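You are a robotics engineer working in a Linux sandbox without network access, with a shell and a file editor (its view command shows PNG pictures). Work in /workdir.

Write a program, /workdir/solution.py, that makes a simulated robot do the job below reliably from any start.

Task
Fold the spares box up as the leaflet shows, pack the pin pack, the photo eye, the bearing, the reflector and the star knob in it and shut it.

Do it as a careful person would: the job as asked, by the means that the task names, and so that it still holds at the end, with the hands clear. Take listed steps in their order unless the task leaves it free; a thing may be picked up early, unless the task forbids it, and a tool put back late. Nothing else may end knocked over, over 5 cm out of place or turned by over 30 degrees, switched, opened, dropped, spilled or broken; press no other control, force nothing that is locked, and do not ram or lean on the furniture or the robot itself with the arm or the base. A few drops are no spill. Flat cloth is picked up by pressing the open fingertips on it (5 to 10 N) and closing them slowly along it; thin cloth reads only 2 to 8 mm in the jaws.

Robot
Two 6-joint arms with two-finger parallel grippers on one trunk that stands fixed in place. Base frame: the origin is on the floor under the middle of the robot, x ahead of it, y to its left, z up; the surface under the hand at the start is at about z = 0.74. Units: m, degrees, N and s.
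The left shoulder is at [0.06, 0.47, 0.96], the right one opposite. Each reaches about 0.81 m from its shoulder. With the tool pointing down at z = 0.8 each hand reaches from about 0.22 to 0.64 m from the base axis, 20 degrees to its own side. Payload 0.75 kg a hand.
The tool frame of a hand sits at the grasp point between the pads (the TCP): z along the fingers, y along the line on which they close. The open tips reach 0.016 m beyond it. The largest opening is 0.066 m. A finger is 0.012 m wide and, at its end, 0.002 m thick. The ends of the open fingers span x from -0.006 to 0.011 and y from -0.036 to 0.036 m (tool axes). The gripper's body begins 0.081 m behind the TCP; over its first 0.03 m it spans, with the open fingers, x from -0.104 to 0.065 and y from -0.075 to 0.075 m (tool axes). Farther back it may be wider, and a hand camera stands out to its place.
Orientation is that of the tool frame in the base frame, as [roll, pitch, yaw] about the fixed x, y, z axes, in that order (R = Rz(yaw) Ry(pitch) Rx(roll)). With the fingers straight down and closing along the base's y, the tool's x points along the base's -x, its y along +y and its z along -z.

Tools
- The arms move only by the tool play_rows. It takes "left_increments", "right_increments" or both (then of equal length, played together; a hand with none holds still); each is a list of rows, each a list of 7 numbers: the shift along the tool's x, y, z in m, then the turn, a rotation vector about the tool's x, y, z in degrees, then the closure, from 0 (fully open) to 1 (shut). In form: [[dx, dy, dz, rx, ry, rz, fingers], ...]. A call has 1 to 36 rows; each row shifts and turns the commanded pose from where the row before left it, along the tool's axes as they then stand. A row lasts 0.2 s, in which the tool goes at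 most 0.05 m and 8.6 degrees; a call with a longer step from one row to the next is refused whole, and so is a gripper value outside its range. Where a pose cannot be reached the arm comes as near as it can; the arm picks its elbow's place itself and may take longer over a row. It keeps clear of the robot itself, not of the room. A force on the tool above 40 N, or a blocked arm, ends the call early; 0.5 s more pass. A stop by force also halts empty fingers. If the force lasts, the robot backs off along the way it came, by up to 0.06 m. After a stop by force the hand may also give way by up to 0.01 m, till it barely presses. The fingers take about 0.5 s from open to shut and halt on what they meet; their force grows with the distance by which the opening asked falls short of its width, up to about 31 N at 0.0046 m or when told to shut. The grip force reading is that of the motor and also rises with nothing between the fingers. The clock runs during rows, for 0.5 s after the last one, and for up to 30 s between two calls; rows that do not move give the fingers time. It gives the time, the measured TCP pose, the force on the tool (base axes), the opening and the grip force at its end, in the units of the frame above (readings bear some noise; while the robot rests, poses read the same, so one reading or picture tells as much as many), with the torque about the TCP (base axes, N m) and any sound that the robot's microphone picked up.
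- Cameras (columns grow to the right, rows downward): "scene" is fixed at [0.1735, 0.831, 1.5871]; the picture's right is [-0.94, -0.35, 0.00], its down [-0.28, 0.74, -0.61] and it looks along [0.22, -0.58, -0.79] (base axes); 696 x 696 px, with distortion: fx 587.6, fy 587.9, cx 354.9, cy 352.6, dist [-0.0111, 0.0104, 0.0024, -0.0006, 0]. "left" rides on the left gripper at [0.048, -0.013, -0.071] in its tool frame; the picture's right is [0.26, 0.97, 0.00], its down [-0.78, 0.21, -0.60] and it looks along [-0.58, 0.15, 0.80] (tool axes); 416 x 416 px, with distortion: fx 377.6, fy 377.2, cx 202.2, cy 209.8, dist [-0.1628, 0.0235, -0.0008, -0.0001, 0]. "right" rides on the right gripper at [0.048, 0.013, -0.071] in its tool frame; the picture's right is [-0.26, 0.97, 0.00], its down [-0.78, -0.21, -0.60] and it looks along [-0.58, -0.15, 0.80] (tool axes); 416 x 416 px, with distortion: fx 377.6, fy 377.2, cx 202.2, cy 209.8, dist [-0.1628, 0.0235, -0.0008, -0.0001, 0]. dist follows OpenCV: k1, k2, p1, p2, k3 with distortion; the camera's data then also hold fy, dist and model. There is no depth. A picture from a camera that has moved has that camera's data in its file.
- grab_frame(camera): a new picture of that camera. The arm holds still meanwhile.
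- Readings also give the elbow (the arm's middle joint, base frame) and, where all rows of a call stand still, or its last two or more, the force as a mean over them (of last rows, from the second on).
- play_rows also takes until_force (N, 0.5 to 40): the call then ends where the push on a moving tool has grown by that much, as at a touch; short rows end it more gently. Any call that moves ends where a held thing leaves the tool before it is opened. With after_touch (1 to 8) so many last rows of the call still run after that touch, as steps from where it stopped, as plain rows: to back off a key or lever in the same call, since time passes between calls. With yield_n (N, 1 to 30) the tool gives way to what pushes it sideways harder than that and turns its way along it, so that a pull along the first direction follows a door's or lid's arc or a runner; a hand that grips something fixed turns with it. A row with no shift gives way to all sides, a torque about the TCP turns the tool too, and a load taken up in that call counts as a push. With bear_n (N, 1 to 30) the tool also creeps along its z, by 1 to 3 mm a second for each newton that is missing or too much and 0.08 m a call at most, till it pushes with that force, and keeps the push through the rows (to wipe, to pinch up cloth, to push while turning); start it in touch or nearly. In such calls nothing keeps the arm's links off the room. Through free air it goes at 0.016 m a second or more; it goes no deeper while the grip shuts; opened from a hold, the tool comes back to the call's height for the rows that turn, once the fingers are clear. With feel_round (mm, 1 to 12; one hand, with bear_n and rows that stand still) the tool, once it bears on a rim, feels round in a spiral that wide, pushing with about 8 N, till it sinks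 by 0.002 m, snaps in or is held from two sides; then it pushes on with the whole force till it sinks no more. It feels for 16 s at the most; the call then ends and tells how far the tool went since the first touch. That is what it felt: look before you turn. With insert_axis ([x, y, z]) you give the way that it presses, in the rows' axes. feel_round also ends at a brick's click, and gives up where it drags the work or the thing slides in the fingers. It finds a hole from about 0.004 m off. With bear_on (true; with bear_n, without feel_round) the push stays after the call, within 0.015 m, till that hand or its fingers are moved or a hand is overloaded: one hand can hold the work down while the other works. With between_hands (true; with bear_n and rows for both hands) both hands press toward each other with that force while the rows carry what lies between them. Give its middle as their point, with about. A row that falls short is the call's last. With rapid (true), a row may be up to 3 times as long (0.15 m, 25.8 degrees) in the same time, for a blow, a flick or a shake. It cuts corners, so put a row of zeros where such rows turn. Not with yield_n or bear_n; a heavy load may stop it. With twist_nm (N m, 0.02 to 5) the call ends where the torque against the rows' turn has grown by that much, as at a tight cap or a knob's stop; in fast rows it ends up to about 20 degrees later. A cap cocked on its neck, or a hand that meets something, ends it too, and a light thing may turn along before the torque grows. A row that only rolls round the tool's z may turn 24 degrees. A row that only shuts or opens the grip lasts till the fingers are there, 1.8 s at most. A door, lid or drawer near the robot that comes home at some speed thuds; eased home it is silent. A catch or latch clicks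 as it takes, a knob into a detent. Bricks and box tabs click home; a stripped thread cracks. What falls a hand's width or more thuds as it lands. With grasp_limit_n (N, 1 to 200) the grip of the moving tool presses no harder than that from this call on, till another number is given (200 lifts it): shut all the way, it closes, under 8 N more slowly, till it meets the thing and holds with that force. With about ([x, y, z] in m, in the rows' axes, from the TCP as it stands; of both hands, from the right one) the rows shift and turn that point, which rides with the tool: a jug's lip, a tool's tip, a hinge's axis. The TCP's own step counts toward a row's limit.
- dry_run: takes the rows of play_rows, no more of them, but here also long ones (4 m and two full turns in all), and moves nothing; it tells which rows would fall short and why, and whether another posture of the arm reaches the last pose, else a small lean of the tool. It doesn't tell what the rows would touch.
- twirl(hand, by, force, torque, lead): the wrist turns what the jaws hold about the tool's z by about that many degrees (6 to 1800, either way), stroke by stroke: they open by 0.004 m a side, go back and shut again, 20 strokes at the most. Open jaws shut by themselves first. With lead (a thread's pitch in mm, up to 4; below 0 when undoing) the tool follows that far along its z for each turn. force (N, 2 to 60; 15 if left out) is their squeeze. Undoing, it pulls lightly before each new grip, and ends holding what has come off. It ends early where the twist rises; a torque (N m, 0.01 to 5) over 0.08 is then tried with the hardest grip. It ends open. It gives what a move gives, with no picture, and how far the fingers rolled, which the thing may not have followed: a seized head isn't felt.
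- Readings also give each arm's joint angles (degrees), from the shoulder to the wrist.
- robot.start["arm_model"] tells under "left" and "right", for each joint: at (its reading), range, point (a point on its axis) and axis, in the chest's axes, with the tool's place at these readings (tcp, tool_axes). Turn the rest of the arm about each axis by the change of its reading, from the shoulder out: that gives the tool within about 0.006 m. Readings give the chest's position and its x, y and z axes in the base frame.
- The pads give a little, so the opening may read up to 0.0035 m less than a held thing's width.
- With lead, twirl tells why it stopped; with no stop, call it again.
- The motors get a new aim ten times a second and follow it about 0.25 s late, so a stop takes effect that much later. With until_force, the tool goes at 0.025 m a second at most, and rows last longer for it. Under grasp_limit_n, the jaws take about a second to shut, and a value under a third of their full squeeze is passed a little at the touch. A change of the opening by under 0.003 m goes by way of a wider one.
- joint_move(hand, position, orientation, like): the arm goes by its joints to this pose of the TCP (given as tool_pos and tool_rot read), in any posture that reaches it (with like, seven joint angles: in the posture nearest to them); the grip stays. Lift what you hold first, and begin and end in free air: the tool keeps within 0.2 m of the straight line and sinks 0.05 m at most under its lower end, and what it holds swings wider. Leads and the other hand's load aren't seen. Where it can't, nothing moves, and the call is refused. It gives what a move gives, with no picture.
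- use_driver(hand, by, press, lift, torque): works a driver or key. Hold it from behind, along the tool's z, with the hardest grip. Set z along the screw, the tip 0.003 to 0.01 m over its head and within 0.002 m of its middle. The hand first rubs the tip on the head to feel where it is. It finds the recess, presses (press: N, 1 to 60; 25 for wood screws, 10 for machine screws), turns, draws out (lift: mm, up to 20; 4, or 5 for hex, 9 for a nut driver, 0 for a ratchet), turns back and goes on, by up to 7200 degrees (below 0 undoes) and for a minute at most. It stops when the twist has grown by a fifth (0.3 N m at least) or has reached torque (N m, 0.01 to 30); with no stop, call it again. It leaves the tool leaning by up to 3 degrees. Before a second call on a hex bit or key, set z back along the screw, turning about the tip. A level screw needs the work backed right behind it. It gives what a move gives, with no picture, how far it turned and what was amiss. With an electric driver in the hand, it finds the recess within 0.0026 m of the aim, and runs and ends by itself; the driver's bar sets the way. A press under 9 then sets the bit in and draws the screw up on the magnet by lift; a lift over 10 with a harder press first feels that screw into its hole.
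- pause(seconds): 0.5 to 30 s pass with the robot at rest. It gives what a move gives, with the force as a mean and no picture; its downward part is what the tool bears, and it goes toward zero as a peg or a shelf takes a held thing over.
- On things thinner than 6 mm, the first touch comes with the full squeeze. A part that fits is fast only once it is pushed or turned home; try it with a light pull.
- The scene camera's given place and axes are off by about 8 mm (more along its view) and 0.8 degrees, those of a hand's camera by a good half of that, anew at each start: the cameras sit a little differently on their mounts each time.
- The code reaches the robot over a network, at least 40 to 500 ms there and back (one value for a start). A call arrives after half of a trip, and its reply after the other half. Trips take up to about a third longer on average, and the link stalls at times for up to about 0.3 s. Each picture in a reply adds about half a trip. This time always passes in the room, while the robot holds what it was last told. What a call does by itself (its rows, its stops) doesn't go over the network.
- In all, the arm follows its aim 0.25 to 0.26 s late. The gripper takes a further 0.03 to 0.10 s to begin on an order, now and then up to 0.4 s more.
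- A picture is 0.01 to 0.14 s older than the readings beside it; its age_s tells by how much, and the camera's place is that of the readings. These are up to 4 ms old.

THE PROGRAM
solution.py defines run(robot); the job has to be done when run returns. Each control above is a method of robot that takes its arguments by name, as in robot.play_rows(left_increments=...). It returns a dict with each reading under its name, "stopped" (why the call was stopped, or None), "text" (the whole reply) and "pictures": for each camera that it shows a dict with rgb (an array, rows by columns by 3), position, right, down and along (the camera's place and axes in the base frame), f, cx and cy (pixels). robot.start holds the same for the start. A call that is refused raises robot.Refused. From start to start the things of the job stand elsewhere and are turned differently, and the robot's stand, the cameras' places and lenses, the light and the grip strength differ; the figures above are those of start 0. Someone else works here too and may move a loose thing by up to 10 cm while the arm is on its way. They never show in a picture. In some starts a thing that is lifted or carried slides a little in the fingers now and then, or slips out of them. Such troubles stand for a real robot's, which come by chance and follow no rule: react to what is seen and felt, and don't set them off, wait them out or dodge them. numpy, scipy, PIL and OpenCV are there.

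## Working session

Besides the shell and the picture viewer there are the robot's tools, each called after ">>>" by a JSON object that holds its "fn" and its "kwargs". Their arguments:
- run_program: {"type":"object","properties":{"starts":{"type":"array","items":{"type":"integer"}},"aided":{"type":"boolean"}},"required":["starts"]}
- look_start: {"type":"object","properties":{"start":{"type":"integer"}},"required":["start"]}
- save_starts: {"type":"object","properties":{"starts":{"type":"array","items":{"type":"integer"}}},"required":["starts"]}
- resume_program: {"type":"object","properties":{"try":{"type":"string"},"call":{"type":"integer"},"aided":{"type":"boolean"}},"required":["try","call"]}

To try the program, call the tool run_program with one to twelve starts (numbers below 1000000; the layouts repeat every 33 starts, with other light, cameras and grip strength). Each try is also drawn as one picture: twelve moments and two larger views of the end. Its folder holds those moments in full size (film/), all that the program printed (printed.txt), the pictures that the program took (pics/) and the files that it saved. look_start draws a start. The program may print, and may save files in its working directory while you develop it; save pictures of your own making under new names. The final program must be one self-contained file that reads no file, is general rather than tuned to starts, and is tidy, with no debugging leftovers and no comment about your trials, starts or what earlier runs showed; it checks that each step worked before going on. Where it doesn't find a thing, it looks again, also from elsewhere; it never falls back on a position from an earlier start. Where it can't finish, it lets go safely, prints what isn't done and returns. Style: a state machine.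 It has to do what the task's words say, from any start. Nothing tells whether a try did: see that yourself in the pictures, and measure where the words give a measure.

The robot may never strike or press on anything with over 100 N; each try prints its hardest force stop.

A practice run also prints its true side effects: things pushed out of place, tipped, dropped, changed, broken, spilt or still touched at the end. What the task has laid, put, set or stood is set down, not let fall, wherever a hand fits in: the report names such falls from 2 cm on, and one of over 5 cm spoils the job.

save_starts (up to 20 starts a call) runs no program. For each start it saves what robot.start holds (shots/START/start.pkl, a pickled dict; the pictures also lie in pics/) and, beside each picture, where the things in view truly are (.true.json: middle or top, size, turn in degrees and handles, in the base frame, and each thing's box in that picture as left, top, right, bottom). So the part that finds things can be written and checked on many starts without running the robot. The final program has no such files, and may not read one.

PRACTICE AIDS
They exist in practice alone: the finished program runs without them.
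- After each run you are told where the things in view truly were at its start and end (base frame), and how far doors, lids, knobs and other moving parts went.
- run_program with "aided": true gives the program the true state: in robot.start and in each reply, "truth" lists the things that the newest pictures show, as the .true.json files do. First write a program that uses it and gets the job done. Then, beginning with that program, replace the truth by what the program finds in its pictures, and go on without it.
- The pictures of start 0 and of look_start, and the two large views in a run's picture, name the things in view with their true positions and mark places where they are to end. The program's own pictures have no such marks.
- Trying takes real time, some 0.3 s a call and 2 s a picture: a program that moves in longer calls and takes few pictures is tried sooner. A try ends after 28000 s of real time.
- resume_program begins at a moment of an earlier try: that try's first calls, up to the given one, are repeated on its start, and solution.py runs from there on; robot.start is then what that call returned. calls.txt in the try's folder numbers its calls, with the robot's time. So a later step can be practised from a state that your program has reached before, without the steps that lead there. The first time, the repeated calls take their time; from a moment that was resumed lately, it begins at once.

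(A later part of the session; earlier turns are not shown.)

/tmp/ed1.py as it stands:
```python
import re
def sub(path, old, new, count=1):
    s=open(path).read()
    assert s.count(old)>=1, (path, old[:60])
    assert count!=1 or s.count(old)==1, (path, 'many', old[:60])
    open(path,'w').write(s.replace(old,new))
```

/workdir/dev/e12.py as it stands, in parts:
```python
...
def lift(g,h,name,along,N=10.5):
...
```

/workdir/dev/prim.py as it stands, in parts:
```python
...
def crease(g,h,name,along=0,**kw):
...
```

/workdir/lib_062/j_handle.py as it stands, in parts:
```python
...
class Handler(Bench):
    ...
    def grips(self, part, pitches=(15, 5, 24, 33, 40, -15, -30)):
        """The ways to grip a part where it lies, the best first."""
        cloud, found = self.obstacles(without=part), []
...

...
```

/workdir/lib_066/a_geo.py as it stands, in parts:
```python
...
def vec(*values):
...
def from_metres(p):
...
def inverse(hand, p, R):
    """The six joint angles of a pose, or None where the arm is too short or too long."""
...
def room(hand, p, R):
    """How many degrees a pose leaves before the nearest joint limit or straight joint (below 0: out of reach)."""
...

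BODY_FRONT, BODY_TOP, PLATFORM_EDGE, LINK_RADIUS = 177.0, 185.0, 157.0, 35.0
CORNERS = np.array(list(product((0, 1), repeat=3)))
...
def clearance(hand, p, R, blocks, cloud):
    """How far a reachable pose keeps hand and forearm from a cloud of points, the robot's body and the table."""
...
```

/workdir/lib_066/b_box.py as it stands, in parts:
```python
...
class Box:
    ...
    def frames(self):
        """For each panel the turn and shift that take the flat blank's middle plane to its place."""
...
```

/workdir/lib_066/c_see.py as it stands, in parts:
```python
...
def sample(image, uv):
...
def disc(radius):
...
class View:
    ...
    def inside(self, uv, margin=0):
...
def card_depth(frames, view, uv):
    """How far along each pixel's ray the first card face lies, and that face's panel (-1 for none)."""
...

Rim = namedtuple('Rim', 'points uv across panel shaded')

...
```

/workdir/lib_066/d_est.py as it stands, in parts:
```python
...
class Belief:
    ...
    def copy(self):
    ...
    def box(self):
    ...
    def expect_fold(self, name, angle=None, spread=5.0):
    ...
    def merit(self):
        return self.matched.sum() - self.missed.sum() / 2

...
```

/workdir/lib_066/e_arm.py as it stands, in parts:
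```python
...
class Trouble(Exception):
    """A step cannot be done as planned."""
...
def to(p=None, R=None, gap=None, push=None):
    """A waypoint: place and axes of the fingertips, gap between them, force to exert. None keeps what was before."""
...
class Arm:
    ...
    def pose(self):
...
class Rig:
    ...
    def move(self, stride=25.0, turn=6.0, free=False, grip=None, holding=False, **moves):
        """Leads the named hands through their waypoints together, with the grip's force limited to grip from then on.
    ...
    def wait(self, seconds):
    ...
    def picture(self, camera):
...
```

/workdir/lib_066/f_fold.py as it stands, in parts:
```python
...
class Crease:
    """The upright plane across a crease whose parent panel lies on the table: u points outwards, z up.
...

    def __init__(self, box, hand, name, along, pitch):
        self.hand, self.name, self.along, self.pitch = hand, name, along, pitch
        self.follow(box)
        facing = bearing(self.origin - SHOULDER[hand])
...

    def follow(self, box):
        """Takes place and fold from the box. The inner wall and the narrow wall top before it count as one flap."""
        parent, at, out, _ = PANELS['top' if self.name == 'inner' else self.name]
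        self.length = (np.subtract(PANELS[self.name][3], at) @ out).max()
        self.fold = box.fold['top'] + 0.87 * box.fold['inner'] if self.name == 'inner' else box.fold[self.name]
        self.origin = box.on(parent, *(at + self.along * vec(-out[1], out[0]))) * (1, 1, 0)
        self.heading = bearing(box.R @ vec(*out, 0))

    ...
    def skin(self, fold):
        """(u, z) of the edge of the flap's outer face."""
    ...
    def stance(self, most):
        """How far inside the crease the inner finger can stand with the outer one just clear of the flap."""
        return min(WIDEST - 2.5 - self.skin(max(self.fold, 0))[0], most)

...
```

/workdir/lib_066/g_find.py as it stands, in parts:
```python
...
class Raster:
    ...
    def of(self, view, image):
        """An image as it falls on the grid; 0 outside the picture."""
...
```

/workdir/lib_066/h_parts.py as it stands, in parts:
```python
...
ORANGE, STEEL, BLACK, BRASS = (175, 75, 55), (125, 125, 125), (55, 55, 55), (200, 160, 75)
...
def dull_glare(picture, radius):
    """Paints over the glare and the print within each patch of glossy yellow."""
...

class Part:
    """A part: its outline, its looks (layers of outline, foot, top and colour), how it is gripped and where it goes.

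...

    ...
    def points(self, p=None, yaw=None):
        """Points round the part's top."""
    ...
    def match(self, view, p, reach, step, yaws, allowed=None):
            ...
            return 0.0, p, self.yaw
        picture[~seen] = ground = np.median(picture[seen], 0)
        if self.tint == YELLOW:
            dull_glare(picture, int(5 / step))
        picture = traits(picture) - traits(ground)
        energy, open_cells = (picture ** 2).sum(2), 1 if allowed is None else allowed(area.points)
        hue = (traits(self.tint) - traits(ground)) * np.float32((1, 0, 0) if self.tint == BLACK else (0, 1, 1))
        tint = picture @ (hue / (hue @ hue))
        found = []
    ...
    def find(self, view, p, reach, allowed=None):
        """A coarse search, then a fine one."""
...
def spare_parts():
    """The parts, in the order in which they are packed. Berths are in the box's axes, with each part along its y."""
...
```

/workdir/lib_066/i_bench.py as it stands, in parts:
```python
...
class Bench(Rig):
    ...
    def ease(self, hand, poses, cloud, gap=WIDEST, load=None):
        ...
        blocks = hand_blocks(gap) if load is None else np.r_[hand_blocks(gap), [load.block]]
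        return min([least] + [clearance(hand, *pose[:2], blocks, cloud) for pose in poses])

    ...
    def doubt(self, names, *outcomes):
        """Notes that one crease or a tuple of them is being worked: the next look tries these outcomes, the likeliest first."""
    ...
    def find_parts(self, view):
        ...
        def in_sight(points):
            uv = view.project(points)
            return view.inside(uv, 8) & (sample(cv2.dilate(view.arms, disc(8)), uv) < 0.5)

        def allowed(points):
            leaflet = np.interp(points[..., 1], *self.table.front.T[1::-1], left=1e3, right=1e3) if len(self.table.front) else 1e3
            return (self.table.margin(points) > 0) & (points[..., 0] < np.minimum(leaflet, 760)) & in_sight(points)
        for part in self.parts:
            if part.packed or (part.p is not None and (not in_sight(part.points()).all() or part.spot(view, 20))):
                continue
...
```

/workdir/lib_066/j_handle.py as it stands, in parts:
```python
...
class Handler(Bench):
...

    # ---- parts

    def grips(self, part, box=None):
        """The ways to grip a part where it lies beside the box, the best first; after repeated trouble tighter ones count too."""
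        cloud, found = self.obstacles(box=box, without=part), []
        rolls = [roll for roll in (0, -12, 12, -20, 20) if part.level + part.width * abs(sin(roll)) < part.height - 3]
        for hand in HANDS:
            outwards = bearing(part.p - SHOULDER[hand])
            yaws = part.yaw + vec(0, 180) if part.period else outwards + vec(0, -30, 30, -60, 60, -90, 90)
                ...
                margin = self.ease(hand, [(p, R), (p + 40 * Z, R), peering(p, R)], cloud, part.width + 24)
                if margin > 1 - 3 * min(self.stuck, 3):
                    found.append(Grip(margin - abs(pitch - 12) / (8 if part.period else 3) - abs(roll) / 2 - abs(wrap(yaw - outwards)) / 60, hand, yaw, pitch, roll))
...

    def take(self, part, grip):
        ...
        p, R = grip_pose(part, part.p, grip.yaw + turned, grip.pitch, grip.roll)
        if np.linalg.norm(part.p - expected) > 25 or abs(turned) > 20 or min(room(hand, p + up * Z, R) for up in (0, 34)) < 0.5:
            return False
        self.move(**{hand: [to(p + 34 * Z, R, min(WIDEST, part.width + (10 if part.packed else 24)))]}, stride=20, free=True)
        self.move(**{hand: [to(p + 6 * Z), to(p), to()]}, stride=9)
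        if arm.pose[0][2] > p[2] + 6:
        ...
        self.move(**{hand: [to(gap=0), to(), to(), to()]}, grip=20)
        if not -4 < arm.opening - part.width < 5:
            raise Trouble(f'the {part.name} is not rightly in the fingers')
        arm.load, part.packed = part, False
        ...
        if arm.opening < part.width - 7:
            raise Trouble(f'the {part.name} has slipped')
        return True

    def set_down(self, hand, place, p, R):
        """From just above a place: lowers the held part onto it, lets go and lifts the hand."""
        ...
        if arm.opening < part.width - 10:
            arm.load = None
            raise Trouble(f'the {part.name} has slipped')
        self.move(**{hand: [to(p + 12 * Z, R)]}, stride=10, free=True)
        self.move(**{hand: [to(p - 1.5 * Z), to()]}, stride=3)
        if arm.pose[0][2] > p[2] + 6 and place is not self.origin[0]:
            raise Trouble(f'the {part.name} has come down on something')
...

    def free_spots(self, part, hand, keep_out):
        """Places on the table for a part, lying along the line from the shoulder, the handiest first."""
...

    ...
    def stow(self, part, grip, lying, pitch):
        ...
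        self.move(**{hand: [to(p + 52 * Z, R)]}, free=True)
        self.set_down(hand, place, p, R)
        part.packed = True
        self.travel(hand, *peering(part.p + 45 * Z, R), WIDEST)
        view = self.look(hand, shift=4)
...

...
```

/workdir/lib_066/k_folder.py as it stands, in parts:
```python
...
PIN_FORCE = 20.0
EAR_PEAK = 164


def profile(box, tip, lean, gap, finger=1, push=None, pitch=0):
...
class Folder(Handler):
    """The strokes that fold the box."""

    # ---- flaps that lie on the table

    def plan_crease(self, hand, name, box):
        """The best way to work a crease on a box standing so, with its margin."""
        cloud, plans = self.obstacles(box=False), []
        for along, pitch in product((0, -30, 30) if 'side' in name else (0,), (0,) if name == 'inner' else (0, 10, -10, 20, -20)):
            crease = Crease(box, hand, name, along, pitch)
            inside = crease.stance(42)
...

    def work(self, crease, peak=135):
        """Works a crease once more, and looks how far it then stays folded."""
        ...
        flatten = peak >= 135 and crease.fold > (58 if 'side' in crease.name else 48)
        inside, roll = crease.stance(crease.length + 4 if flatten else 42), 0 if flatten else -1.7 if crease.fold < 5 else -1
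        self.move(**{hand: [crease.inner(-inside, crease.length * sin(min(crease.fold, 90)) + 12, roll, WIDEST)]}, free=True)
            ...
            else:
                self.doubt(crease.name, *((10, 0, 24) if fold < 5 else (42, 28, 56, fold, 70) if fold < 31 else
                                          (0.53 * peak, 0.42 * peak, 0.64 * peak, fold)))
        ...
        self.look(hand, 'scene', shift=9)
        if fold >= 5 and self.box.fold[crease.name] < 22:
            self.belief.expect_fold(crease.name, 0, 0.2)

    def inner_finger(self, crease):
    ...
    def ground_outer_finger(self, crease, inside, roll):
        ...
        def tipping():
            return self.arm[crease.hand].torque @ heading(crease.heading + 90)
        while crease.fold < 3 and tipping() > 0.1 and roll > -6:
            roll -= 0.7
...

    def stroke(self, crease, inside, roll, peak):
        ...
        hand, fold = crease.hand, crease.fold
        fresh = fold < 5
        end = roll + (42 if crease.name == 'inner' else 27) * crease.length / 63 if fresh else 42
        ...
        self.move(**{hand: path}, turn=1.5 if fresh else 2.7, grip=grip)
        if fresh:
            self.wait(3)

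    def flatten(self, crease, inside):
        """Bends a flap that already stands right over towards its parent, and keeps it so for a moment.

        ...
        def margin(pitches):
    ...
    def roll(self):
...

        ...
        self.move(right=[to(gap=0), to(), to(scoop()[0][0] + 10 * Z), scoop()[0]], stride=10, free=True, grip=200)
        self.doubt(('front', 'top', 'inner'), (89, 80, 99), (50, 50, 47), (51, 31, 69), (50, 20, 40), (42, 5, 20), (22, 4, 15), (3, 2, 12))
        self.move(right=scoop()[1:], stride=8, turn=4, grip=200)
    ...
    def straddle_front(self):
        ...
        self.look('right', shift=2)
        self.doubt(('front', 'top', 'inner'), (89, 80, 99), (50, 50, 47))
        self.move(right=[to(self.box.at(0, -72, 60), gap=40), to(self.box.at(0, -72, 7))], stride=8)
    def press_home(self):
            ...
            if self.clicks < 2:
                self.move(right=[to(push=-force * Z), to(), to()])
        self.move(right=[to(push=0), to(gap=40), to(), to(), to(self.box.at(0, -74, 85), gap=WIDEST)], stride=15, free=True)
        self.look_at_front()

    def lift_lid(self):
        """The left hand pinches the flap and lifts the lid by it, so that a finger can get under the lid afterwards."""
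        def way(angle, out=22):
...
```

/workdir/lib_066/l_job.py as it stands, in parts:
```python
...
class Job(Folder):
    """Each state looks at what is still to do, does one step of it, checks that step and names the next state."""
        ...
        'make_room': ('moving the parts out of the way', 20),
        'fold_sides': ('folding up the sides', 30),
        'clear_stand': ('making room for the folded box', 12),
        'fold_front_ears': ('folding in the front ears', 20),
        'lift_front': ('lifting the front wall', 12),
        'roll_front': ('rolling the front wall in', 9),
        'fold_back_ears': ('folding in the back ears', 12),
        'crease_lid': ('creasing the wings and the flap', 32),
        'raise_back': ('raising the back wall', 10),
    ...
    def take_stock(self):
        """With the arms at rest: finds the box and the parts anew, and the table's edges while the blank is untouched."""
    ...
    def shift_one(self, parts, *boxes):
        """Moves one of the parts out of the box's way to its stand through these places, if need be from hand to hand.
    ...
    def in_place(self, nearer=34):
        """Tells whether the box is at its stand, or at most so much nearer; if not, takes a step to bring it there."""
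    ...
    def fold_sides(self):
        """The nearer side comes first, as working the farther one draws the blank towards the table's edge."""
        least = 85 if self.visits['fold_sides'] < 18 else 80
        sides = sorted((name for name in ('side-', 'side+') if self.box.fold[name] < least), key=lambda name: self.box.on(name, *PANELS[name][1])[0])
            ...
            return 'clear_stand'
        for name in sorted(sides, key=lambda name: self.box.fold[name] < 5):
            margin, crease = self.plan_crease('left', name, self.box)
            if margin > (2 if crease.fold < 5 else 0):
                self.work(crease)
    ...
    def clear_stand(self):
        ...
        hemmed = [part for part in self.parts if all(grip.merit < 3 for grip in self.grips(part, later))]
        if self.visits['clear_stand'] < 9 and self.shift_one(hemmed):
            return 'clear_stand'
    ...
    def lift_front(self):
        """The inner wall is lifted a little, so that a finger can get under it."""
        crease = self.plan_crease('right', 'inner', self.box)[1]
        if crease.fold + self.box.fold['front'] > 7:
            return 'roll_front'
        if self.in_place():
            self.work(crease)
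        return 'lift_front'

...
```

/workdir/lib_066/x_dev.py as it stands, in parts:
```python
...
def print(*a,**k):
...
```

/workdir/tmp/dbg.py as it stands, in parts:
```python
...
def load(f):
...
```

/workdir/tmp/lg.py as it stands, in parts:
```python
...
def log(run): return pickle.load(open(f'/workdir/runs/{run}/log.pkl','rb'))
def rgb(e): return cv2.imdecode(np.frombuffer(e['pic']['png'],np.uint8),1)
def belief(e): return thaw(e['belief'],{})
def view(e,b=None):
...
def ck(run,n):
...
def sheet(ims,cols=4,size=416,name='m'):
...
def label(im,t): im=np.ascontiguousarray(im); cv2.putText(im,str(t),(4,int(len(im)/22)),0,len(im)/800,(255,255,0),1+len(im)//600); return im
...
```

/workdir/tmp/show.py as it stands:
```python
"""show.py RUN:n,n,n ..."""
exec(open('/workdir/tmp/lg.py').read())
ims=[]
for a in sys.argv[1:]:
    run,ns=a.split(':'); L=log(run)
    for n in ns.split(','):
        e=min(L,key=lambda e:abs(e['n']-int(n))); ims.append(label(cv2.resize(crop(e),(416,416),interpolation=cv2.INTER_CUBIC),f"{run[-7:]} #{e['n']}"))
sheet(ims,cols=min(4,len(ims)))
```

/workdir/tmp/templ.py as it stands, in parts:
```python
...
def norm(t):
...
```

```bash
cd /workdir && cat > /tmp/e1.py <<'E'
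exec(open('/tmp/ed1.py').read())
f='lib/f_fold.py'
sub(f,'''    def __init__(self, box, hand, name, along, pitch):
        self.hand, self.name, self.along, self.pitch = hand, name, along, pitch
''','''    def __init__(self, box, hand, name, along, pitch, lifted):
        self.hand, self.name, self.along, self.pitch, self.lifted = hand, name, along, pitch, lifted
''')
sub(f,'''        """Takes place and fold from the box. The inner wall and the narrow wall top before it count as one flap."""
''','''        """Takes place and fold from the box. The inner wall and the narrow wall top before it count as one flap.

        Small folds are hard to see, so they go by whether the flap has been felt to lift.
        """
''')
sub(f,'''        self.fold = box.fold['top'] + 0.87 * box.fold['inner'] if self.name == 'inner' else box.fold[self.name]
''','''        self.fold = box.fold[self.name] if box.fold[self.name] > (20 if self.lifted else 30) else 10.0 * self.lifted
''')
sub(f,"self.skin(max(self.fold, 0))","self.skin(self.fold)")
f='lib/k_folder.py'
sub(f,"EAR_PEAK = 164\n","EAR_PEAK = 164\nROLLED_IN = {'front': 89, 'top': 80, 'inner': 99}\n")
sub(f,'''    """The strokes that fold the box."""
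''','''    """The strokes that fold the box."""

    def __init__(self, robot):
        super().__init__(robot)
        self.lifted = set()
''')
sub(f,"crease = Crease(box, hand, name, along, pitch)","crease = Crease(box, hand, name, along, pitch, name in self.lifted)")
sub(f,"0 if flatten else -1.7 if crease.fold < 5 else -1","0 if flatten else -1 if crease.fold else -1.7")
sub(f,"*((10, 0, 24) if fold < 5 else (42, 28, 56, fold, 70)","*((10, 0) if not fold else (42, 28, 56, fold, 70)")
sub(f,'''        if fold >= 5 and self.box.fold[crease.name] < 22:
            self.belief.expect_fold(crease.name, 0, 0.2)
''','''        if fold and self.box.fold[crease.name] < 20:
            self.lifted.discard(crease.name)
''')
sub(f,"while crease.fold < 3 and tipping()","while not crease.fold and tipping()")
sub(f,"fresh = fold < 5","fresh = not fold")
sub(f,'''        if fresh:
            self.wait(3)
''','''        if fresh:
            self.wait(3)
            if self.arm[hand].squeeze > 2:
                self.lifted.add(crease.name)
''')
sub(f,'''        self.doubt(('front', 'top', 'inner'), (89, 80, 99), (50, 50, 47), (51, 31, 69), (50, 20, 40), (42, 5, 20), (22, 4, 15), (3, 2, 12))''',
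 '''        self.doubt(tuple(ROLLED_IN), tuple(ROLLED_IN.values()), (50, 50, 47), (51, 31, 69), (50, 20, 40), (42, 5, 20), (22, 4, 15), (3, 2, 12))''')
sub(f,"self.doubt(('front', 'top', 'inner'), (89, 80, 99), (50, 50, 47))","self.doubt(tuple(ROLLED_IN), tuple(ROLLED_IN.values()), (50, 50, 47))")
sub(f,'''                self.move(right=[to(push=-force * Z), to(), to()])
''','''                self.move(right=[to(push=-force * Z), to(), to()])
        if self.clicks >= 2:
            self.unsure = {}
            for name, angle in ROLLED_IN.items():
                self.belief.expect_fold(name, angle, 1)
''')
f='lib/l_job.py'
sub(f,"if margin > (2 if crease.fold < 5 else 0):","if margin > (0 if crease.fold else 2):")
sub(f,"key=lambda name: self.box.fold[name] < 5):","key=lambda name: name not in self.lifted and self.box.fold[name] < 30):")
sub(f,'''        crease = self.plan_crease('right', 'inner', self.box)[1]
        if crease.fold + self.box.fold['front'] > 7:
            return 'roll_front'
        if self.in_place():
            self.work(crease)
''','''        if 'inner' in self.lifted or sum(self.box.fold[name] for name in ROLLED_IN) > 9:
            return 'roll_front'
        if self.in_place():
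            self.work(self.plan_crease('right', 'inner', self.box)[1])
''')
sub(f,"'fold_sides': ('folding up the sides', 30)","'fold_sides': ('folding up the sides', 45)")
sub(f,"least = 85 if self.visits['fold_sides'] < 18 else 80","least = 85 if self.visits['fold_sides'] < 24 else 80")
sub(f,"'lift_front': ('lifting the front wall', 12)","'lift_front': ('lifting the front wall', 18)")
sub(f,"'crease_lid': ('creasing the wings and the flap', 32)","'crease_lid': ('creasing the wings and the flap', 50)")
sub(f,"if self.visits['clear_stand'] < 9 and self.shift_one(hemmed):","if self.visits['clear_stand'] < 9 and self.stuck < 2 and self.shift_one(hemmed):")
sub(f,'''                self.set_down(hand, place, p, R)
            arm.load = None
''','''                self.set_down(hand, place, p, R)
            self.lose_load(hand)
''')
sub('lib/d_est.py',"self.matched.sum() - self.missed.sum() / 2","self.matched.sum() - self.missed.sum()")
f='lib/a_geo.py'
sub(f,'''BODY_FRONT, BODY_TOP''','''def stoop(hand, p, R):
    """How many degrees the upper arm can still sink from a reachable pose; it may stall a little short of its limit."""
    return 66 - inverse(hand, p, R)[1]


BODY_FRONT, BODY_TOP''')
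f='lib/i_bench.py'
sub(f,"return min([least] + [clearance(hand, *pose[:2], blocks, cloud) for pose in poses])","return min([least] + [min(stoop(hand, *pose[:2]), clearance(hand, *pose[:2], blocks, cloud)) for pose in poses])")
sub(f,'''            return view.inside(uv, 8) & (sample(cv2.dilate(view.arms, disc(8)), uv) < 0.5)
''','''            return view.inside(uv, 8) & (sample(covered, uv) < 0.5)
''')
sub(f,'''            return (self.table.margin(points) > 0) & (points[..., 0] < np.minimum(leaflet, 760)) & in_sight(points)
''','''            return (self.table.margin(points) > 0) & (points[..., 0] < np.minimum(leaflet, 760)) & in_sight(points)
        covered = np.maximum(cv2.dilate(view.arms, disc(8)), silhouette(self.box, view))
''')
sub('lib/c_see.py','''Rim = namedtuple(''','''def silhouette(box, view):
    """The pixels that the box covers."""
    uv = np.stack(np.meshgrid(*[np.arange(0, view.size, 4)] * 2), -1)
    covered = card_depth(box.frames(), view, uv.reshape(-1, 2) + 1.5)[1].reshape(uv.shape[:2]) >= 0
    return cv2.resize(covered.astype(np.float32), view.hidden.shape, interpolation=cv2.INTER_NEAREST)


Rim = namedtuple(''')
f='lib/j_handle.py'
sub(f,'''    # ---- parts

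''','''    # ---- parts

    @property
    def leeway(self):
        """How much tighter than usual a grip may be after repeated trouble."""
        return 3 * min(self.stuck, 3)

''')
sub(f,'''the best first; after repeated trouble tighter ones count too."""''','''the best first."""''')
sub(f,"if margin > 1 - 3 * min(self.stuck, 3):","if margin > 1 - self.leeway:")
sub(f,'''        if np.linalg.norm(part.p - expected) > 25 or abs(turned) > 20 or min(room(hand, p + up * Z, R) for up in (0, 34)) < 0.5:
''','''        if (np.linalg.norm(part.p - expected) > 25 or abs(turned) > 20
                or min(room(hand, p + up * Z, R) for up in (0, 34)) < 0.5 or stoop(hand, p, R) < -1 - self.leeway):
''')
sub(f,"[to(p + 6 * Z), to(p), to()]}, stride=9)","[to(p + 6 * Z, R), to(p), to()]}, stride=9)")
sub(f,'''        if not -4 < arm.opening - part.width < 5:
''','''        if self.stuck > 1 and abs(arm.opening + 1 - part.height) < 3:
            part.width = part.height
        if not -4 < arm.opening - part.width < 5:
''')
sub(f,'''            arm.load = None
            raise Trouble(f'the {part.name} has slipped')
        self.move(**{hand: [to(p + 12''','''            raise Trouble(f'the {part.name} has slipped')
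        self.move(**{hand: [to(p + 12''')
sub(f,"p[2] + 6 and place is not","p[2] + 15 and place is not")
sub(f,'''    def free_spots(''','''    def lose_load(self, hand):
        """A part that has slipped from the fingers is first looked for under them."""
        arm = self.arm[hand]
        if arm.load:
            arm.load.p, arm.load = arm.pose[0] * (1, 1, 0), None

    def free_spots(''')
E
python /tmp/e1.py && grep -n "origin" lib/*.py | grep -v crease | head; grep -n "squeeze\|finger_force" tmp/fake.py; wc -l tmp/fake.py; grep -n "knob" runs/066_start49/log.txt | head -30
```

```text
lib/b_box.py:16:    The base is centred on the origin and +y points to the lid. Names end in + or - by their side of the x axis.
lib/f_fold.py:14:        facing = bearing(self.origin - SHOULDER[hand])
lib/f_fold.py:25:        self.origin = box.on(parent, *(at + self.along * vec(-out[1], out[0]))) * (1, 1, 0)
lib/f_fold.py:29:        return self.origin + u * heading(self.heading) + z * Z
lib/j_handle.py:66:        self.origin, part.p = (part.p, p, R), None
lib/j_handle.py:80:        if arm.pose[0][2] > p[2] + 15 and place is not self.origin[0]:
lib/l_job.py:32:        self.calibrated, self.origin = set(), None
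lib/l_job.py:57:                place, p, R = self.origin
54 tmp/fake.py
64: #192 take star knob [ 479.9 -115.2] right [40.2 15.   0. ]
65:   spot star knob r True [ 480.8 -110.1] err [2.2 0.1]  z12 tilt0
156:   spot star knob s False [ 466. -378.] err [ 5. -1.]  z12 tilt0
187: #551 stow star knob [ 466. -378.] right [12.8 15.   0. ] 90 15
188: #551 take star knob [ 466. -378.] right [12.8 15.   0. ]
189:   spot star knob r True [ 465.5 -378.7] err [ 5.5 -0.3]  z12 tilt0
196:#565 packing the parts: there is no way to move the star knob
200:   spot star knob s False [478.3 -63.2] err [  -7.3 -314.8]  z12 tilt0
202: #567 stow star knob [478.3 -63.2] right [44.2 15.   0. ] 90 15
203: #567 take star knob [478.3 -63.2] right [44.2 15.   0. ]
204:   spot star knob r True [483.  -40.3] err [ -12.  -337.7]  z12 tilt0
205:#572 packing the parts: the star knob is not rightly in the fingers
209:   spot star knob s False [483.  -40.3] err [ -12.  -337.7]  z12 tilt0
211: #576 take star knob [483.  -40.3] right [45.5 15.   0. ]
212:   spot star knob r False [483.  -40.3] err [ -12.  -337.7]  z12 tilt0
213:   spot star knob r True [547.6  47.8] err [ -76.6 -425.8]  z12 tilt0
214:#580 packing the parts: there is no way to move the star knob
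218:   spot star knob s False [547.6  47.8] err [ -76.6 -425.8]  z12 tilt0
220:#582 packing the parts: there is no way to move the star knob
```

```bash
cd /workdir && cat tmp/fake.py
```

```text
"""dry run of solution.py with an ideal robot and ideal perception. usage: fake.py START..."""
import pickle,sys,copy,numpy as np,json,os,time
from scipy.spatial.transform import Rotation as Ro
class Fake:
    class Refused(Exception): pass
    def __init__(s,n):
        s.start=pickle.load(open(f'/workdir/shots/{n}/start.pkl','rb')); s.r={k:v for k,v in s.start.items() if k not in('pictures','arm_model')}
        s.truth={t['name']:t for t in json.load(open(f'/workdir/shots/{n}/pics/000_scene.true.json'))['things']}; s.rows=0; s.pics=0; s.min={'left':2,'right':2}; s.worst=99
        s.seat={}
        for h in('left','right'):
            R=s.R(h); P=s.start['pictures'][h]; s.seat[h]={k:R.T@(np.array(P[k])-(np.array(s.r[h+'_tool_pos']) if k=='position' else 0)) for k in('position','right','down','along')}
    def R(s,h): return Ro.from_euler('xyz',s.r[h+'_tool_rot'],degrees=True).as_matrix()
    def out(s): return dict(s.r,stopped=None,text='',pictures={})
    def play_rows(s,**kw):
        for h in('left','right'):
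            for row in kw.get(h+'_increments',[]):
                assert np.all(np.isfinite(row))
                R=s.R(h); s.r[h+'_tool_pos']=list(np.array(s.r[h+'_tool_pos'])+R@row[:3]); s.r[h+'_tool_rot']=list(Ro.from_matrix(R@Ro.from_rotvec(row[3:6],degrees=True).as_matrix()).as_euler('xyz',degrees=True)); s.r[h+'_opening']=max(s.min[h]/1000,0.066*(1-row[6])); s.rows+=1; s.r['time']+=0.2
            if h+'_increments' in kw:
                a=G['SPY'][0].job.arm[h]; p,R=G['forward'](h,a.goal); s.r[h+'_tool_pos']=G['to_metres'](p-16*R[:,2]); s.r[h+'_tool_rot']=list(Ro.from_matrix(R).as_euler('xyz',degrees=True))
        s.r['left_wrist_torque']=s.r['right_wrist_torque']=[0,0,0]
        return s.out()
    def pause(s,**kw): return s.out()
    def grab_frame(s,camera):
        P=dict(s.start['pictures'][camera]); s.pics+=1; P['rgb']=P['rgb'][:8,:8]
        if camera!='scene':
            R=s.R(camera)
            for k,v in s.seat[camera].items(): P[k]=list(R@v+(np.array(s.r[camera+'_tool_pos']) if k=='position' else 0))
        return dict(s.out(),pictures={camera:P})
if __name__=='__main__':
    os.makedirs('/tmp/f',exist_ok=True); os.chdir('/tmp/f'); G={}; exec(compile(open('/workdir/solution.py').read(),'solution.py','exec'),G)
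    def fit(s,v,w=0): s.matched=np.full(15,100); s.missed=np.zeros(15,int); return s
    G['Belief'].fit=fit; G['Belief'].fit_fingertips=lambda s,v,o:True; G['Belief'].take_in=lambda *a:None; G['search_box']=lambda v,b,y:[b]; G['Part'].spot=lambda s,v,r:True
    J=G['Job']; fm=G['from_metres']
    def stock(g):
        if g.box_found: return
        t=f.truth['spares box']; g.belief.expect_box(fm(t['centre']),t['yaw']); g.box_found=True
        if n in (0,5,14):
            g.table.right={0:-310,5:-338,14:-216}[n]
            if n: T=g.table; T.front=np.array([(620 if n==5 else 720,y,0) for y in (range(-30,480,16) if n==5 else range(270,750,16))],float); T.leaflet=np.concatenate([T.front+(0.3*z,0,z) for z in range(0,330,25)])
        for p in g.parts:
            t=f.truth.get(p.name,{'centre':[.33,-.2,0],'yaw':0}); p.p=fm(t['centre'])*(1,1,0); p.yaw=t['yaw']
    J.take_stock=stock
    take=J.take
    def take2(g,part,gr): f.min[gr.hand]=part.width; return take(g,part,gr)
    J.take=take2; sd=J.set_down
    def sd2(g,h,*a): sd(g,h,*a); f.min[h]=2; G['say']('   down',a[0])
    J.set_down=sd2; roll=J.roll; J.roll=lambda g:(roll(g),setattr(g,'clicks',2))
    G['MOST_TROUBLES']=2; G['ASSIST']=False
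    for n in map(int,sys.argv[1:]):
        os.system(f'rm -rf /tmp/f/{n}; mkdir -p /tmp/f/{n}'); os.chdir(f'/tmp/f/{n}')
        f=Fake(n); G['LOG']=open(f'/tmp/f/log{n}.txt','w'); out=[]; G['_print']=lambda *a,**k:print(*a,**k) if k else out.append(' '.join(map(str,a)))
        G['run'](f); L=open(f'/tmp/f/log{n}.txt').read()
        print(n,'rows',f.rows,'pics',f.pics,'shifts',L.count(' take ')-L.count(' stow '),'carry',L.count(' carry '),'drag',L.count(' drag '),' | '.join(dict.fromkeys(o.split(' ',1)[1][:400] if 'END' not in o else o.split('real')[0] for o in out if 'folded, packed' not in o and 'Not done' not in o)),flush=True)
```

```bash
cd /workdir && cat > tmp/t_knob.py <<'E'
exec(open('/workdir/tmp/lg.py').read())
L=log('066_start49'); ims=[]
for e in L:
    if 552<e['n']<582:
        v=view(e); im=v.rgb.copy(); ims.append(label(im,f"{e['n']} {e['cam']}"))
sheet(ims[:8],4,416)
E
python tmp/t_knob.py
```

```text
(no output)
```

View /workdir/tmp/m.png

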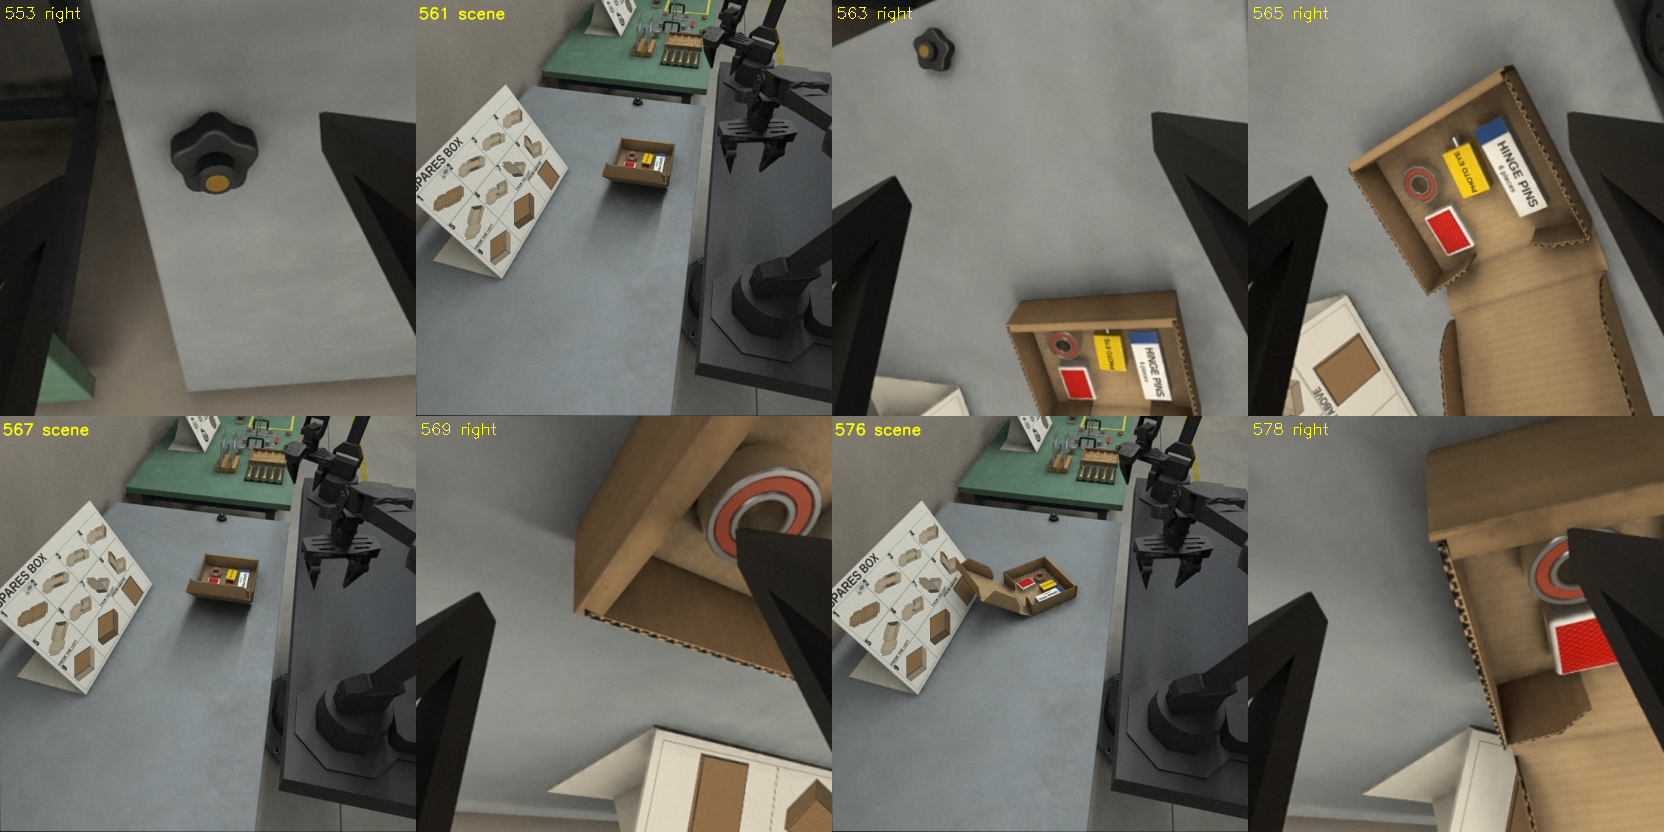

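```bash
cd /workdir && cat > tmp/t_knob.py <<'E'
exec(open('/workdir/tmp/lg.py').read())
L=log('066_start49'); knob=spare_parts()[4]
g=ck('066_start49',565)
print('table',g.table.near,g.table.right)
for e in L:
    if 552<e['n']<582:
        v=view(e)
        print(e['n'],e['cam'],*[f"{l:.2f}{p[:2]}" for l,p,y in (knob.find(v,vec(*q,0),r) for q,r in (((466,-378),20),((478,-63),45),((483,-40),130)))])
E
python tmp/t_knob.py; R=066_start17,066_start25,066_start32,066_start33,066_start34,066_start38,066_start48; python tmp/t_spot.py $R | grep knob
cat > /tmp/e2.py <<'E'
exec(open('/tmp/ed1.py').read())
sub('lib/h_parts.py','''            dull_glare(picture, int(5 / step))
''','''            dull_glare(picture, int(5 / step))
        if self.tint == BLACK:
            shaded_card = (whole.of(view, view.tan) > 0.09) & (picture[..., 0] < ground[0])
            picture[shaded_card] *= ground.mean() / picture[shaded_card].mean(1, keepdims=True)
''')
E
python /tmp/e2.py; python tmp/t_knob.py; python tmp/t_spot.py $R | grep knob
```

```text
table 212.0 -422.0
553 right 0.89[ 465.5 -378.7] 0.00[478. -63.] 0.00[483. -40.]
561 scene 0.07[ 467.4 -396.1] 0.65[ 457.5 -114. ] 0.68[ 458.9 -119.2]
563 right 0.90[ 464.5 -376.3] 0.49[478.5 -27.8] 0.48[477.9 -27.7]
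565 right 0.00[ 466. -378.] 0.60[477.8 -66.3] 0.60[477.7 -66.2]
567 scene 0.06[ 467.4 -396. ] 0.64[ 457.5 -114. ] 0.66[ 458.7 -119.5]
569 right 0.00[ 466. -378.] 0.46[482.9 -39.9] 0.46[483.1 -39.3]
576 scene 0.07[ 467.7 -395.8] 0.66[448.3 -94.7] 0.67[448.  -94.4]
578 right 0.00[ 466. -378.] 0.27[443.5 -68.7] 0.60[584.9  68. ]
580 right 0.00[ 466. -378.] 0.22[442.1 -67.5] 0.55[547.5  48.1]
star knob 17#16:0.79[0,-5] 17#179:0.89[0,-3] 25#211:0.84[1,-6] 25#566:0.86[-1,-3] 25#572:0.09[1,2] 25#580:0.30[-11,-12] 32#254:0.88[0,-6] 32#639:0.85[-0,-5] 32#648:0.85[-1,-5] 32#654:0.02[9,-2] 32#662:0.75[2,-1] 33#213:0.77[3,-4] 33#580:0.82[1,-3] 33#594:0.33[-2,-6] 34#234:0.89[0,1] 34#589:0.84[4,7] 34#595:0.31[6,7] 34#603:0.80[1,5] 38#176:0.89[2,-5] 38#561:0.89[2,-4] 38#567:0.00[7,22] 38#575:0.76[7,-2]
table 212.0 -422.0
553 right 0.90[ 465.5 -378.7] 0.00[478. -63.] 0.00[483. -40.]
561 scene 0.07[ 467.4 -396.1] -0.00[428. -24.] 0.53[442.  84.]
563 right 0.91[ 464.5 -376.4] 0.08[427.  -95.5] 0.10[365.2 -94.4]
565 right 0.00[ 466. -378.] 0.00[428.4 -47.5] -0.07[574.7 -77. ]
567 scene 0.06[ 467.4 -396. ] -0.00[429. -24.] 0.54[439.6  84. ]
569 right 0.00[ 466. -378.] 0.21[444.2 -93.4] 0.36[ 597.1 -106.1]
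576 scene 0.07[ 467.7 -395.8] 0.00[447.5 -26.4] -0.00[481.4  -1.1]
578 right 0.00[ 466. -378.] 0.05[529.  -91.5] 0.48[590.9 -91.9]
580 right 0.00[ 466. -378.] 0.11[427. -73.] 0.15[383.9 -93.2]
star knob 17#16:0.79[0,-5] 17#179:0.90[1,-3] 25#211:0.87[1,-6] 25#566:0.87[-1,-3] 25#572:0.05[2,1] 25#580:0.08[-32,33] 32#254:0.89[0,-6] 32#639:0.88[-0,-5] 32#648:0.88[-1,-5] 32#654:0.01[11,-3] 32#662:0.76[2,-2] 33#213:0.81[4,-4] 33#580:0.84[1,-3] 33#594:0.10[-2,49] 34#234:0.89[0,1] 34#589:0.87[4,7] 34#595:0.31[7,6] 34#603:0.79[1,4] 38#176:0.89[2,-6] 38#561:0.90[2,-4] 38#567:-0.00[7,22] 38#575:0.74[7,-3]
```

```bash
cd /workdir && for r in 25 33 48 34; do grep -A14 "stow star" runs/066_start$r/log.txt | grep -E "spot|stow"; done; python tmp/show.py 066_start25:580,582 066_start33:594,596 066_start34:603 066_start38:575
```

```text
 #563 stow star knob [ 320. -224.] right [73.4 15.   0. ] 90 15
   spot star knob r True [ 319.1 -223.7] err [-1.1 -3.3]  z12 tilt0
   spot star knob r True [372.6  19.7] err [ 1.4 -3.7]  z15 tilt0
 #577 stow star knob [ 533.1 -271.4] right [22.8 15.   0. ] 90 15
   spot star knob r True [ 533.9 -271.7] err [ 1.1 -3.3]  z12 tilt0
   spot star knob r False [401.2  19.5] err [ 1.8 -4.5]  z15 tilt0
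   spot star knob r True [400.9  18.9] err [ 2.1 -3.9]  z15 tilt0
 #591 stow star knob [ 406. -274.] right [29.5 15.   0. ] 90 15
   spot star knob r True [ 405.7 -275.2] err [6.3 4.2]  z12 tilt0
   spot star knob r True [387.2  34.5] err [3.8 3.5]  z15 tilt0
 #586 stow star knob [ 576. -130.] right [33.4 15.   0. ] 90 15
   spot star knob r True [ 576.6 -129.6] err [4.4 6.6]  z12 tilt0
   spot star knob r True [376.8  36.8] err [1.2 5.2]  z15 tilt0
```

View /workdir/tmp/m.png

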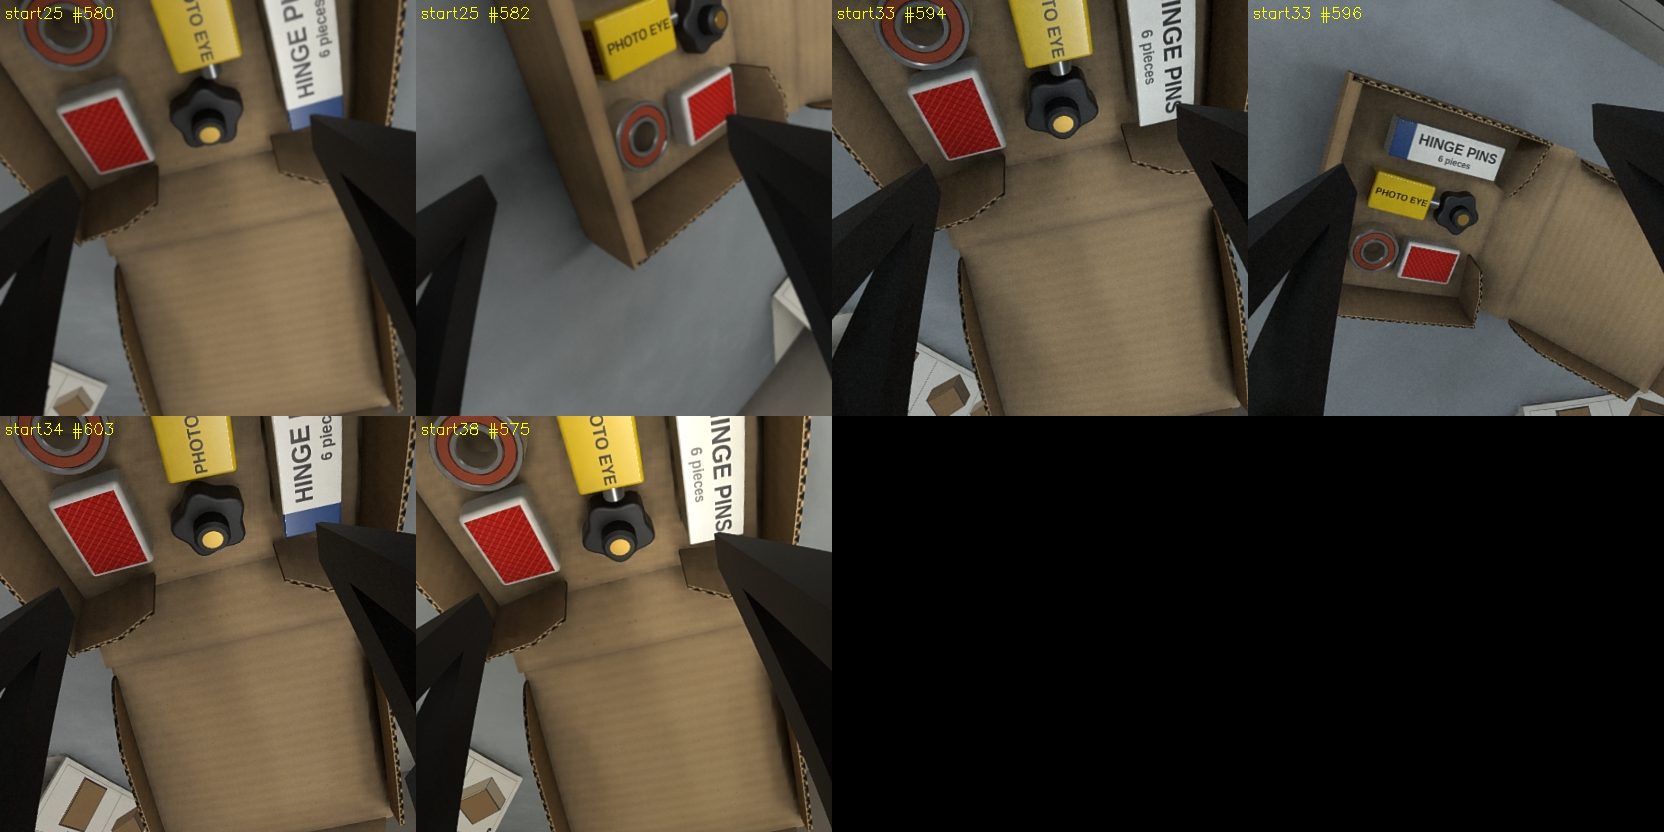

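```bash
cd /workdir && cat > /tmp/e2.py <<'E'
exec(open('/tmp/ed1.py').read())
sub('lib/h_parts.py','''        if self.tint == BLACK:
            shaded_card = (whole.of(view, view.tan) > 0.09) & (picture[..., 0] < ground[0])
            picture[shaded_card] *= ground.mean() / picture[shaded_card].mean(1, keepdims=True)
''','')
sub('lib/h_parts.py','''        picture[~seen] = ground''','''        if self.tint == BLACK:
            lighten_card(picture, whole.of(view, view.tan))
        picture[~seen] = ground''')
sub('lib/h_parts.py','''class Part:''','''def lighten_card(picture, tan):
    """Makes all card equally light, so that its shaded corners do not pass for something black."""
    weight = np.clip((tan - 0.07) / 0.05, 0, 1)
    picture *= 1 + (weight * np.maximum(130 / (picture.mean(2) + 1) - 1, 0))[..., None]


class Part:''')
E
python /tmp/e2.py; python tmp/t_knob.py;R=066_start17,066_start25,066_start32,066_start33,066_start34,066_start38,066_start48; python tmp/t_spot.py $R | grep knob; cat tmp/t_parts.py
```

```text
table 212.0 -422.0
553 right 0.91[ 465.5 -378.7] 0.00[478. -63.] 0.00[483. -40.]
561 scene 0.03[ 467.2 -395.7] 0.17[432.9 -43.9] 0.56[445.3  85.6]
563 right 0.91[ 464.5 -376.3] 0.18[ 427. -100.] 0.31[ 365.8 -101.1]
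565 right 0.00[ 466. -378.] 0.06[ 429.  -110.5] -0.07[574.7 -77. ]
567 scene 0.02[ 467.2 -395.4] 0.16[433.6 -45. ] 0.56[445.5  85.5]
569 right 0.00[ 466. -378.] 0.28[444.9 -96. ] 0.31[446.3 -95.9]
576 scene 0.03[ 467.4 -395.4] 0.20[454.9 -18.1] 0.30[364.  96.]
578 right 0.00[ 466. -378.] 0.24[492.2 -62.6] 0.48[591.1 -92. ]
580 right 0.00[ 466. -378.] 0.12[433.7 -80.1] 0.18[375.7 -91.6]
star knob 17#16:0.79[0,-5] 17#179:0.90[1,-3] 25#211:0.89[1,-6] 25#566:0.90[-1,-3] 25#572:0.23[-63,-28] 25#580:0.88[1,-4] 32#254:0.90[0,-6] 32#639:0.90[-0,-5] 32#648:0.89[-1,-5] 32#654:0.00[-10,15] 32#662:0.83[2,-2] 33#213:0.87[4,-4] 33#580:0.89[1,-3] 33#594:0.86[4,-2] 34#234:0.89[0,1] 34#589:0.90[4,7] 34#595:-0.00[-3,27] 34#603:0.88[1,5] 38#176:0.90[2,-6] 38#561:0.92[2,-4] 38#567:0.00[-32,-26] 38#575:0.80[7,-2]
exec(open('/workdir/tmp/ld.py').read())
import json
for n in range(0,40):
    s=pickle.load(open(f'/workdir/shots/{n}/start.pkl','rb')); B=Belief(s); v=B.adopt(View('scene',s['pictures']['scene']))
    TT={t['name']:t for t in json.load(open(f'/workdir/shots/{n}/pics/000_scene.true.json'))['things']}; T=TT['spares box']
    f=search_box(v,Box(vec(400,280,0),np.eye(3))); c=B.copy(); c.expect_box(f[0][1],f[0][2],10,3); c.fit([v]); d=c.box.p-from_metres(T['centre'])
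    tb=Table(v); t0=time.process_time(); out=''
    for part in spare_parts():
        sc,p,yaw=part.find(v,vec(440,0,0),400,lambda P:(tb.margin(P)>0)&(P[...,0]<680)&(P[...,1]<300))
        t=TT.get(part.name)
        if t is None: out+=f' | {sc:.2f} ---'; continue
        e=np.linalg.norm((p-d-from_metres(t['centre']))[:2])
        out+=f" | {sc:.2f} {e:3.0f} {wrap(yaw-t['yaw'],180) if part.period else 0:3.0f}{' ' if 'box' in t else 'h'}{'*' if e>25 else ' '}"
    print(f'{n:2}',out,f'{time.process_time()-t0:.1f}')
```

```bash
cd /workdir && cat > tmp/t_stock.py <<'E'
exec(open('/workdir/tmp/lg.py').read())
import json
class Rb:
    Refused=KeyError
for n in map(int,sys.argv[1:]):
    r=Rb(); r.start=pickle.load(open(f'/workdir/shots/{n}/start.pkl','rb')); r.grab_frame=lambda camera:r.start
    TT={t['name']:t for t in json.load(open(f'/workdir/shots/{n}/pics/000_scene.true.json'))['things']}
    g=Job(r)
    try: g.take_stock()
    except Trouble as t: print(n,t); continue
    d=g.box.p-from_metres(TT['spares box']['centre']); out=''
    for p in g.parts:
        t=TT.get(p.name)
        out+=' | '+('  - ' if p.p is None else 'ghost' if t is None else '%3.0f '%np.linalg.norm((p.p-d-from_metres(t['centre']))[:2]))
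    print(f'{n:2}',out,flush=True)
E
seq 0 39 | OMP_NUM_THREADS=1 xargs -P2 -n20 python tmp/t_stock.py | sort -n
```

```text
 0  |   -  |   -  |   -  |   -  |   5 
 1  |   5  |   9  |   4  |   4  |   3 
 2  |   -  |   -  |   2  |   -  |   - 
 3  |   2  |   4  |   3  |   2  |   1 
 4  |   -  |   7  |   3  |   2  |   2 
 5  |   2  |   -  |   -  |   -  | 232 
 6  |   1  |   6  |   -  |   -  |   - 
 7  |   3  |   9  |   3  |   4  |   4 
 8  |   7  |   3  |   -  |   -  | 145 
 9  |   2  |  13  |   -  |   -  |   2 
10  |   4  |   9  |   6  |   7  |   8 
11  |   3  |   -  |   4  |   5  |   4 
12  |   3  |  17  |   1  |   3  |   0 
13  |   9  |   7  |   7  |   7  |   8 
14  |   -  |   6  |   -  |   2  |   4 
15  |   2  |   -  |   1  |   1  |   2 
16  |   8  |   4  |   7  |   4  |   7 
17  |   2  |   -  |   -  |   2  |   - 
18  |   2  |   5  |   1  |   2  |   1 
19  |   3  |   5  |   3  |   1  |   2 
20  |   2  |   -  |   2  |   6  |   - 
21  |   7  |  11  |   -  |  10  |   5 
22  |   3  |   5  |   2  |   3  |   1 
23  |   2  |   -  |   5  |   4  |   2 
24  |   7  |  10  |  10  |   5  |   5 
25  |   1  |   5  |   1  |   3  |   4 
26  |   5  |   5  |   4  |   3  |   3 
27  |   1  |   5  |   2  |   -  |   3 
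28  |   4  |   -  |   -  |   6  |   - 
29  |   6  |   -  |   2  |   4  |   4 
30  |   4  |   2  |   5  |   5  |   4 
31  |   2  |   6  |   1  |   3  |   2 
32  |   2  |   4  |   4  |   -  |   2 
33  |   1  |   6  |   2  |   1  |   3 
34  |   2  |   -  |   -  |   2  |   3 
35  |   -  |   -  |   1  |  14  |   3 
36  |   -  |   -  |   -  |   3  |   - 
37  |   1  |   6  |   4  |   2  |   2 
38  |   -  |   5  |   3  |   6  |   4 
39  |   2  |   5  |   -  |   -  |   - 
```

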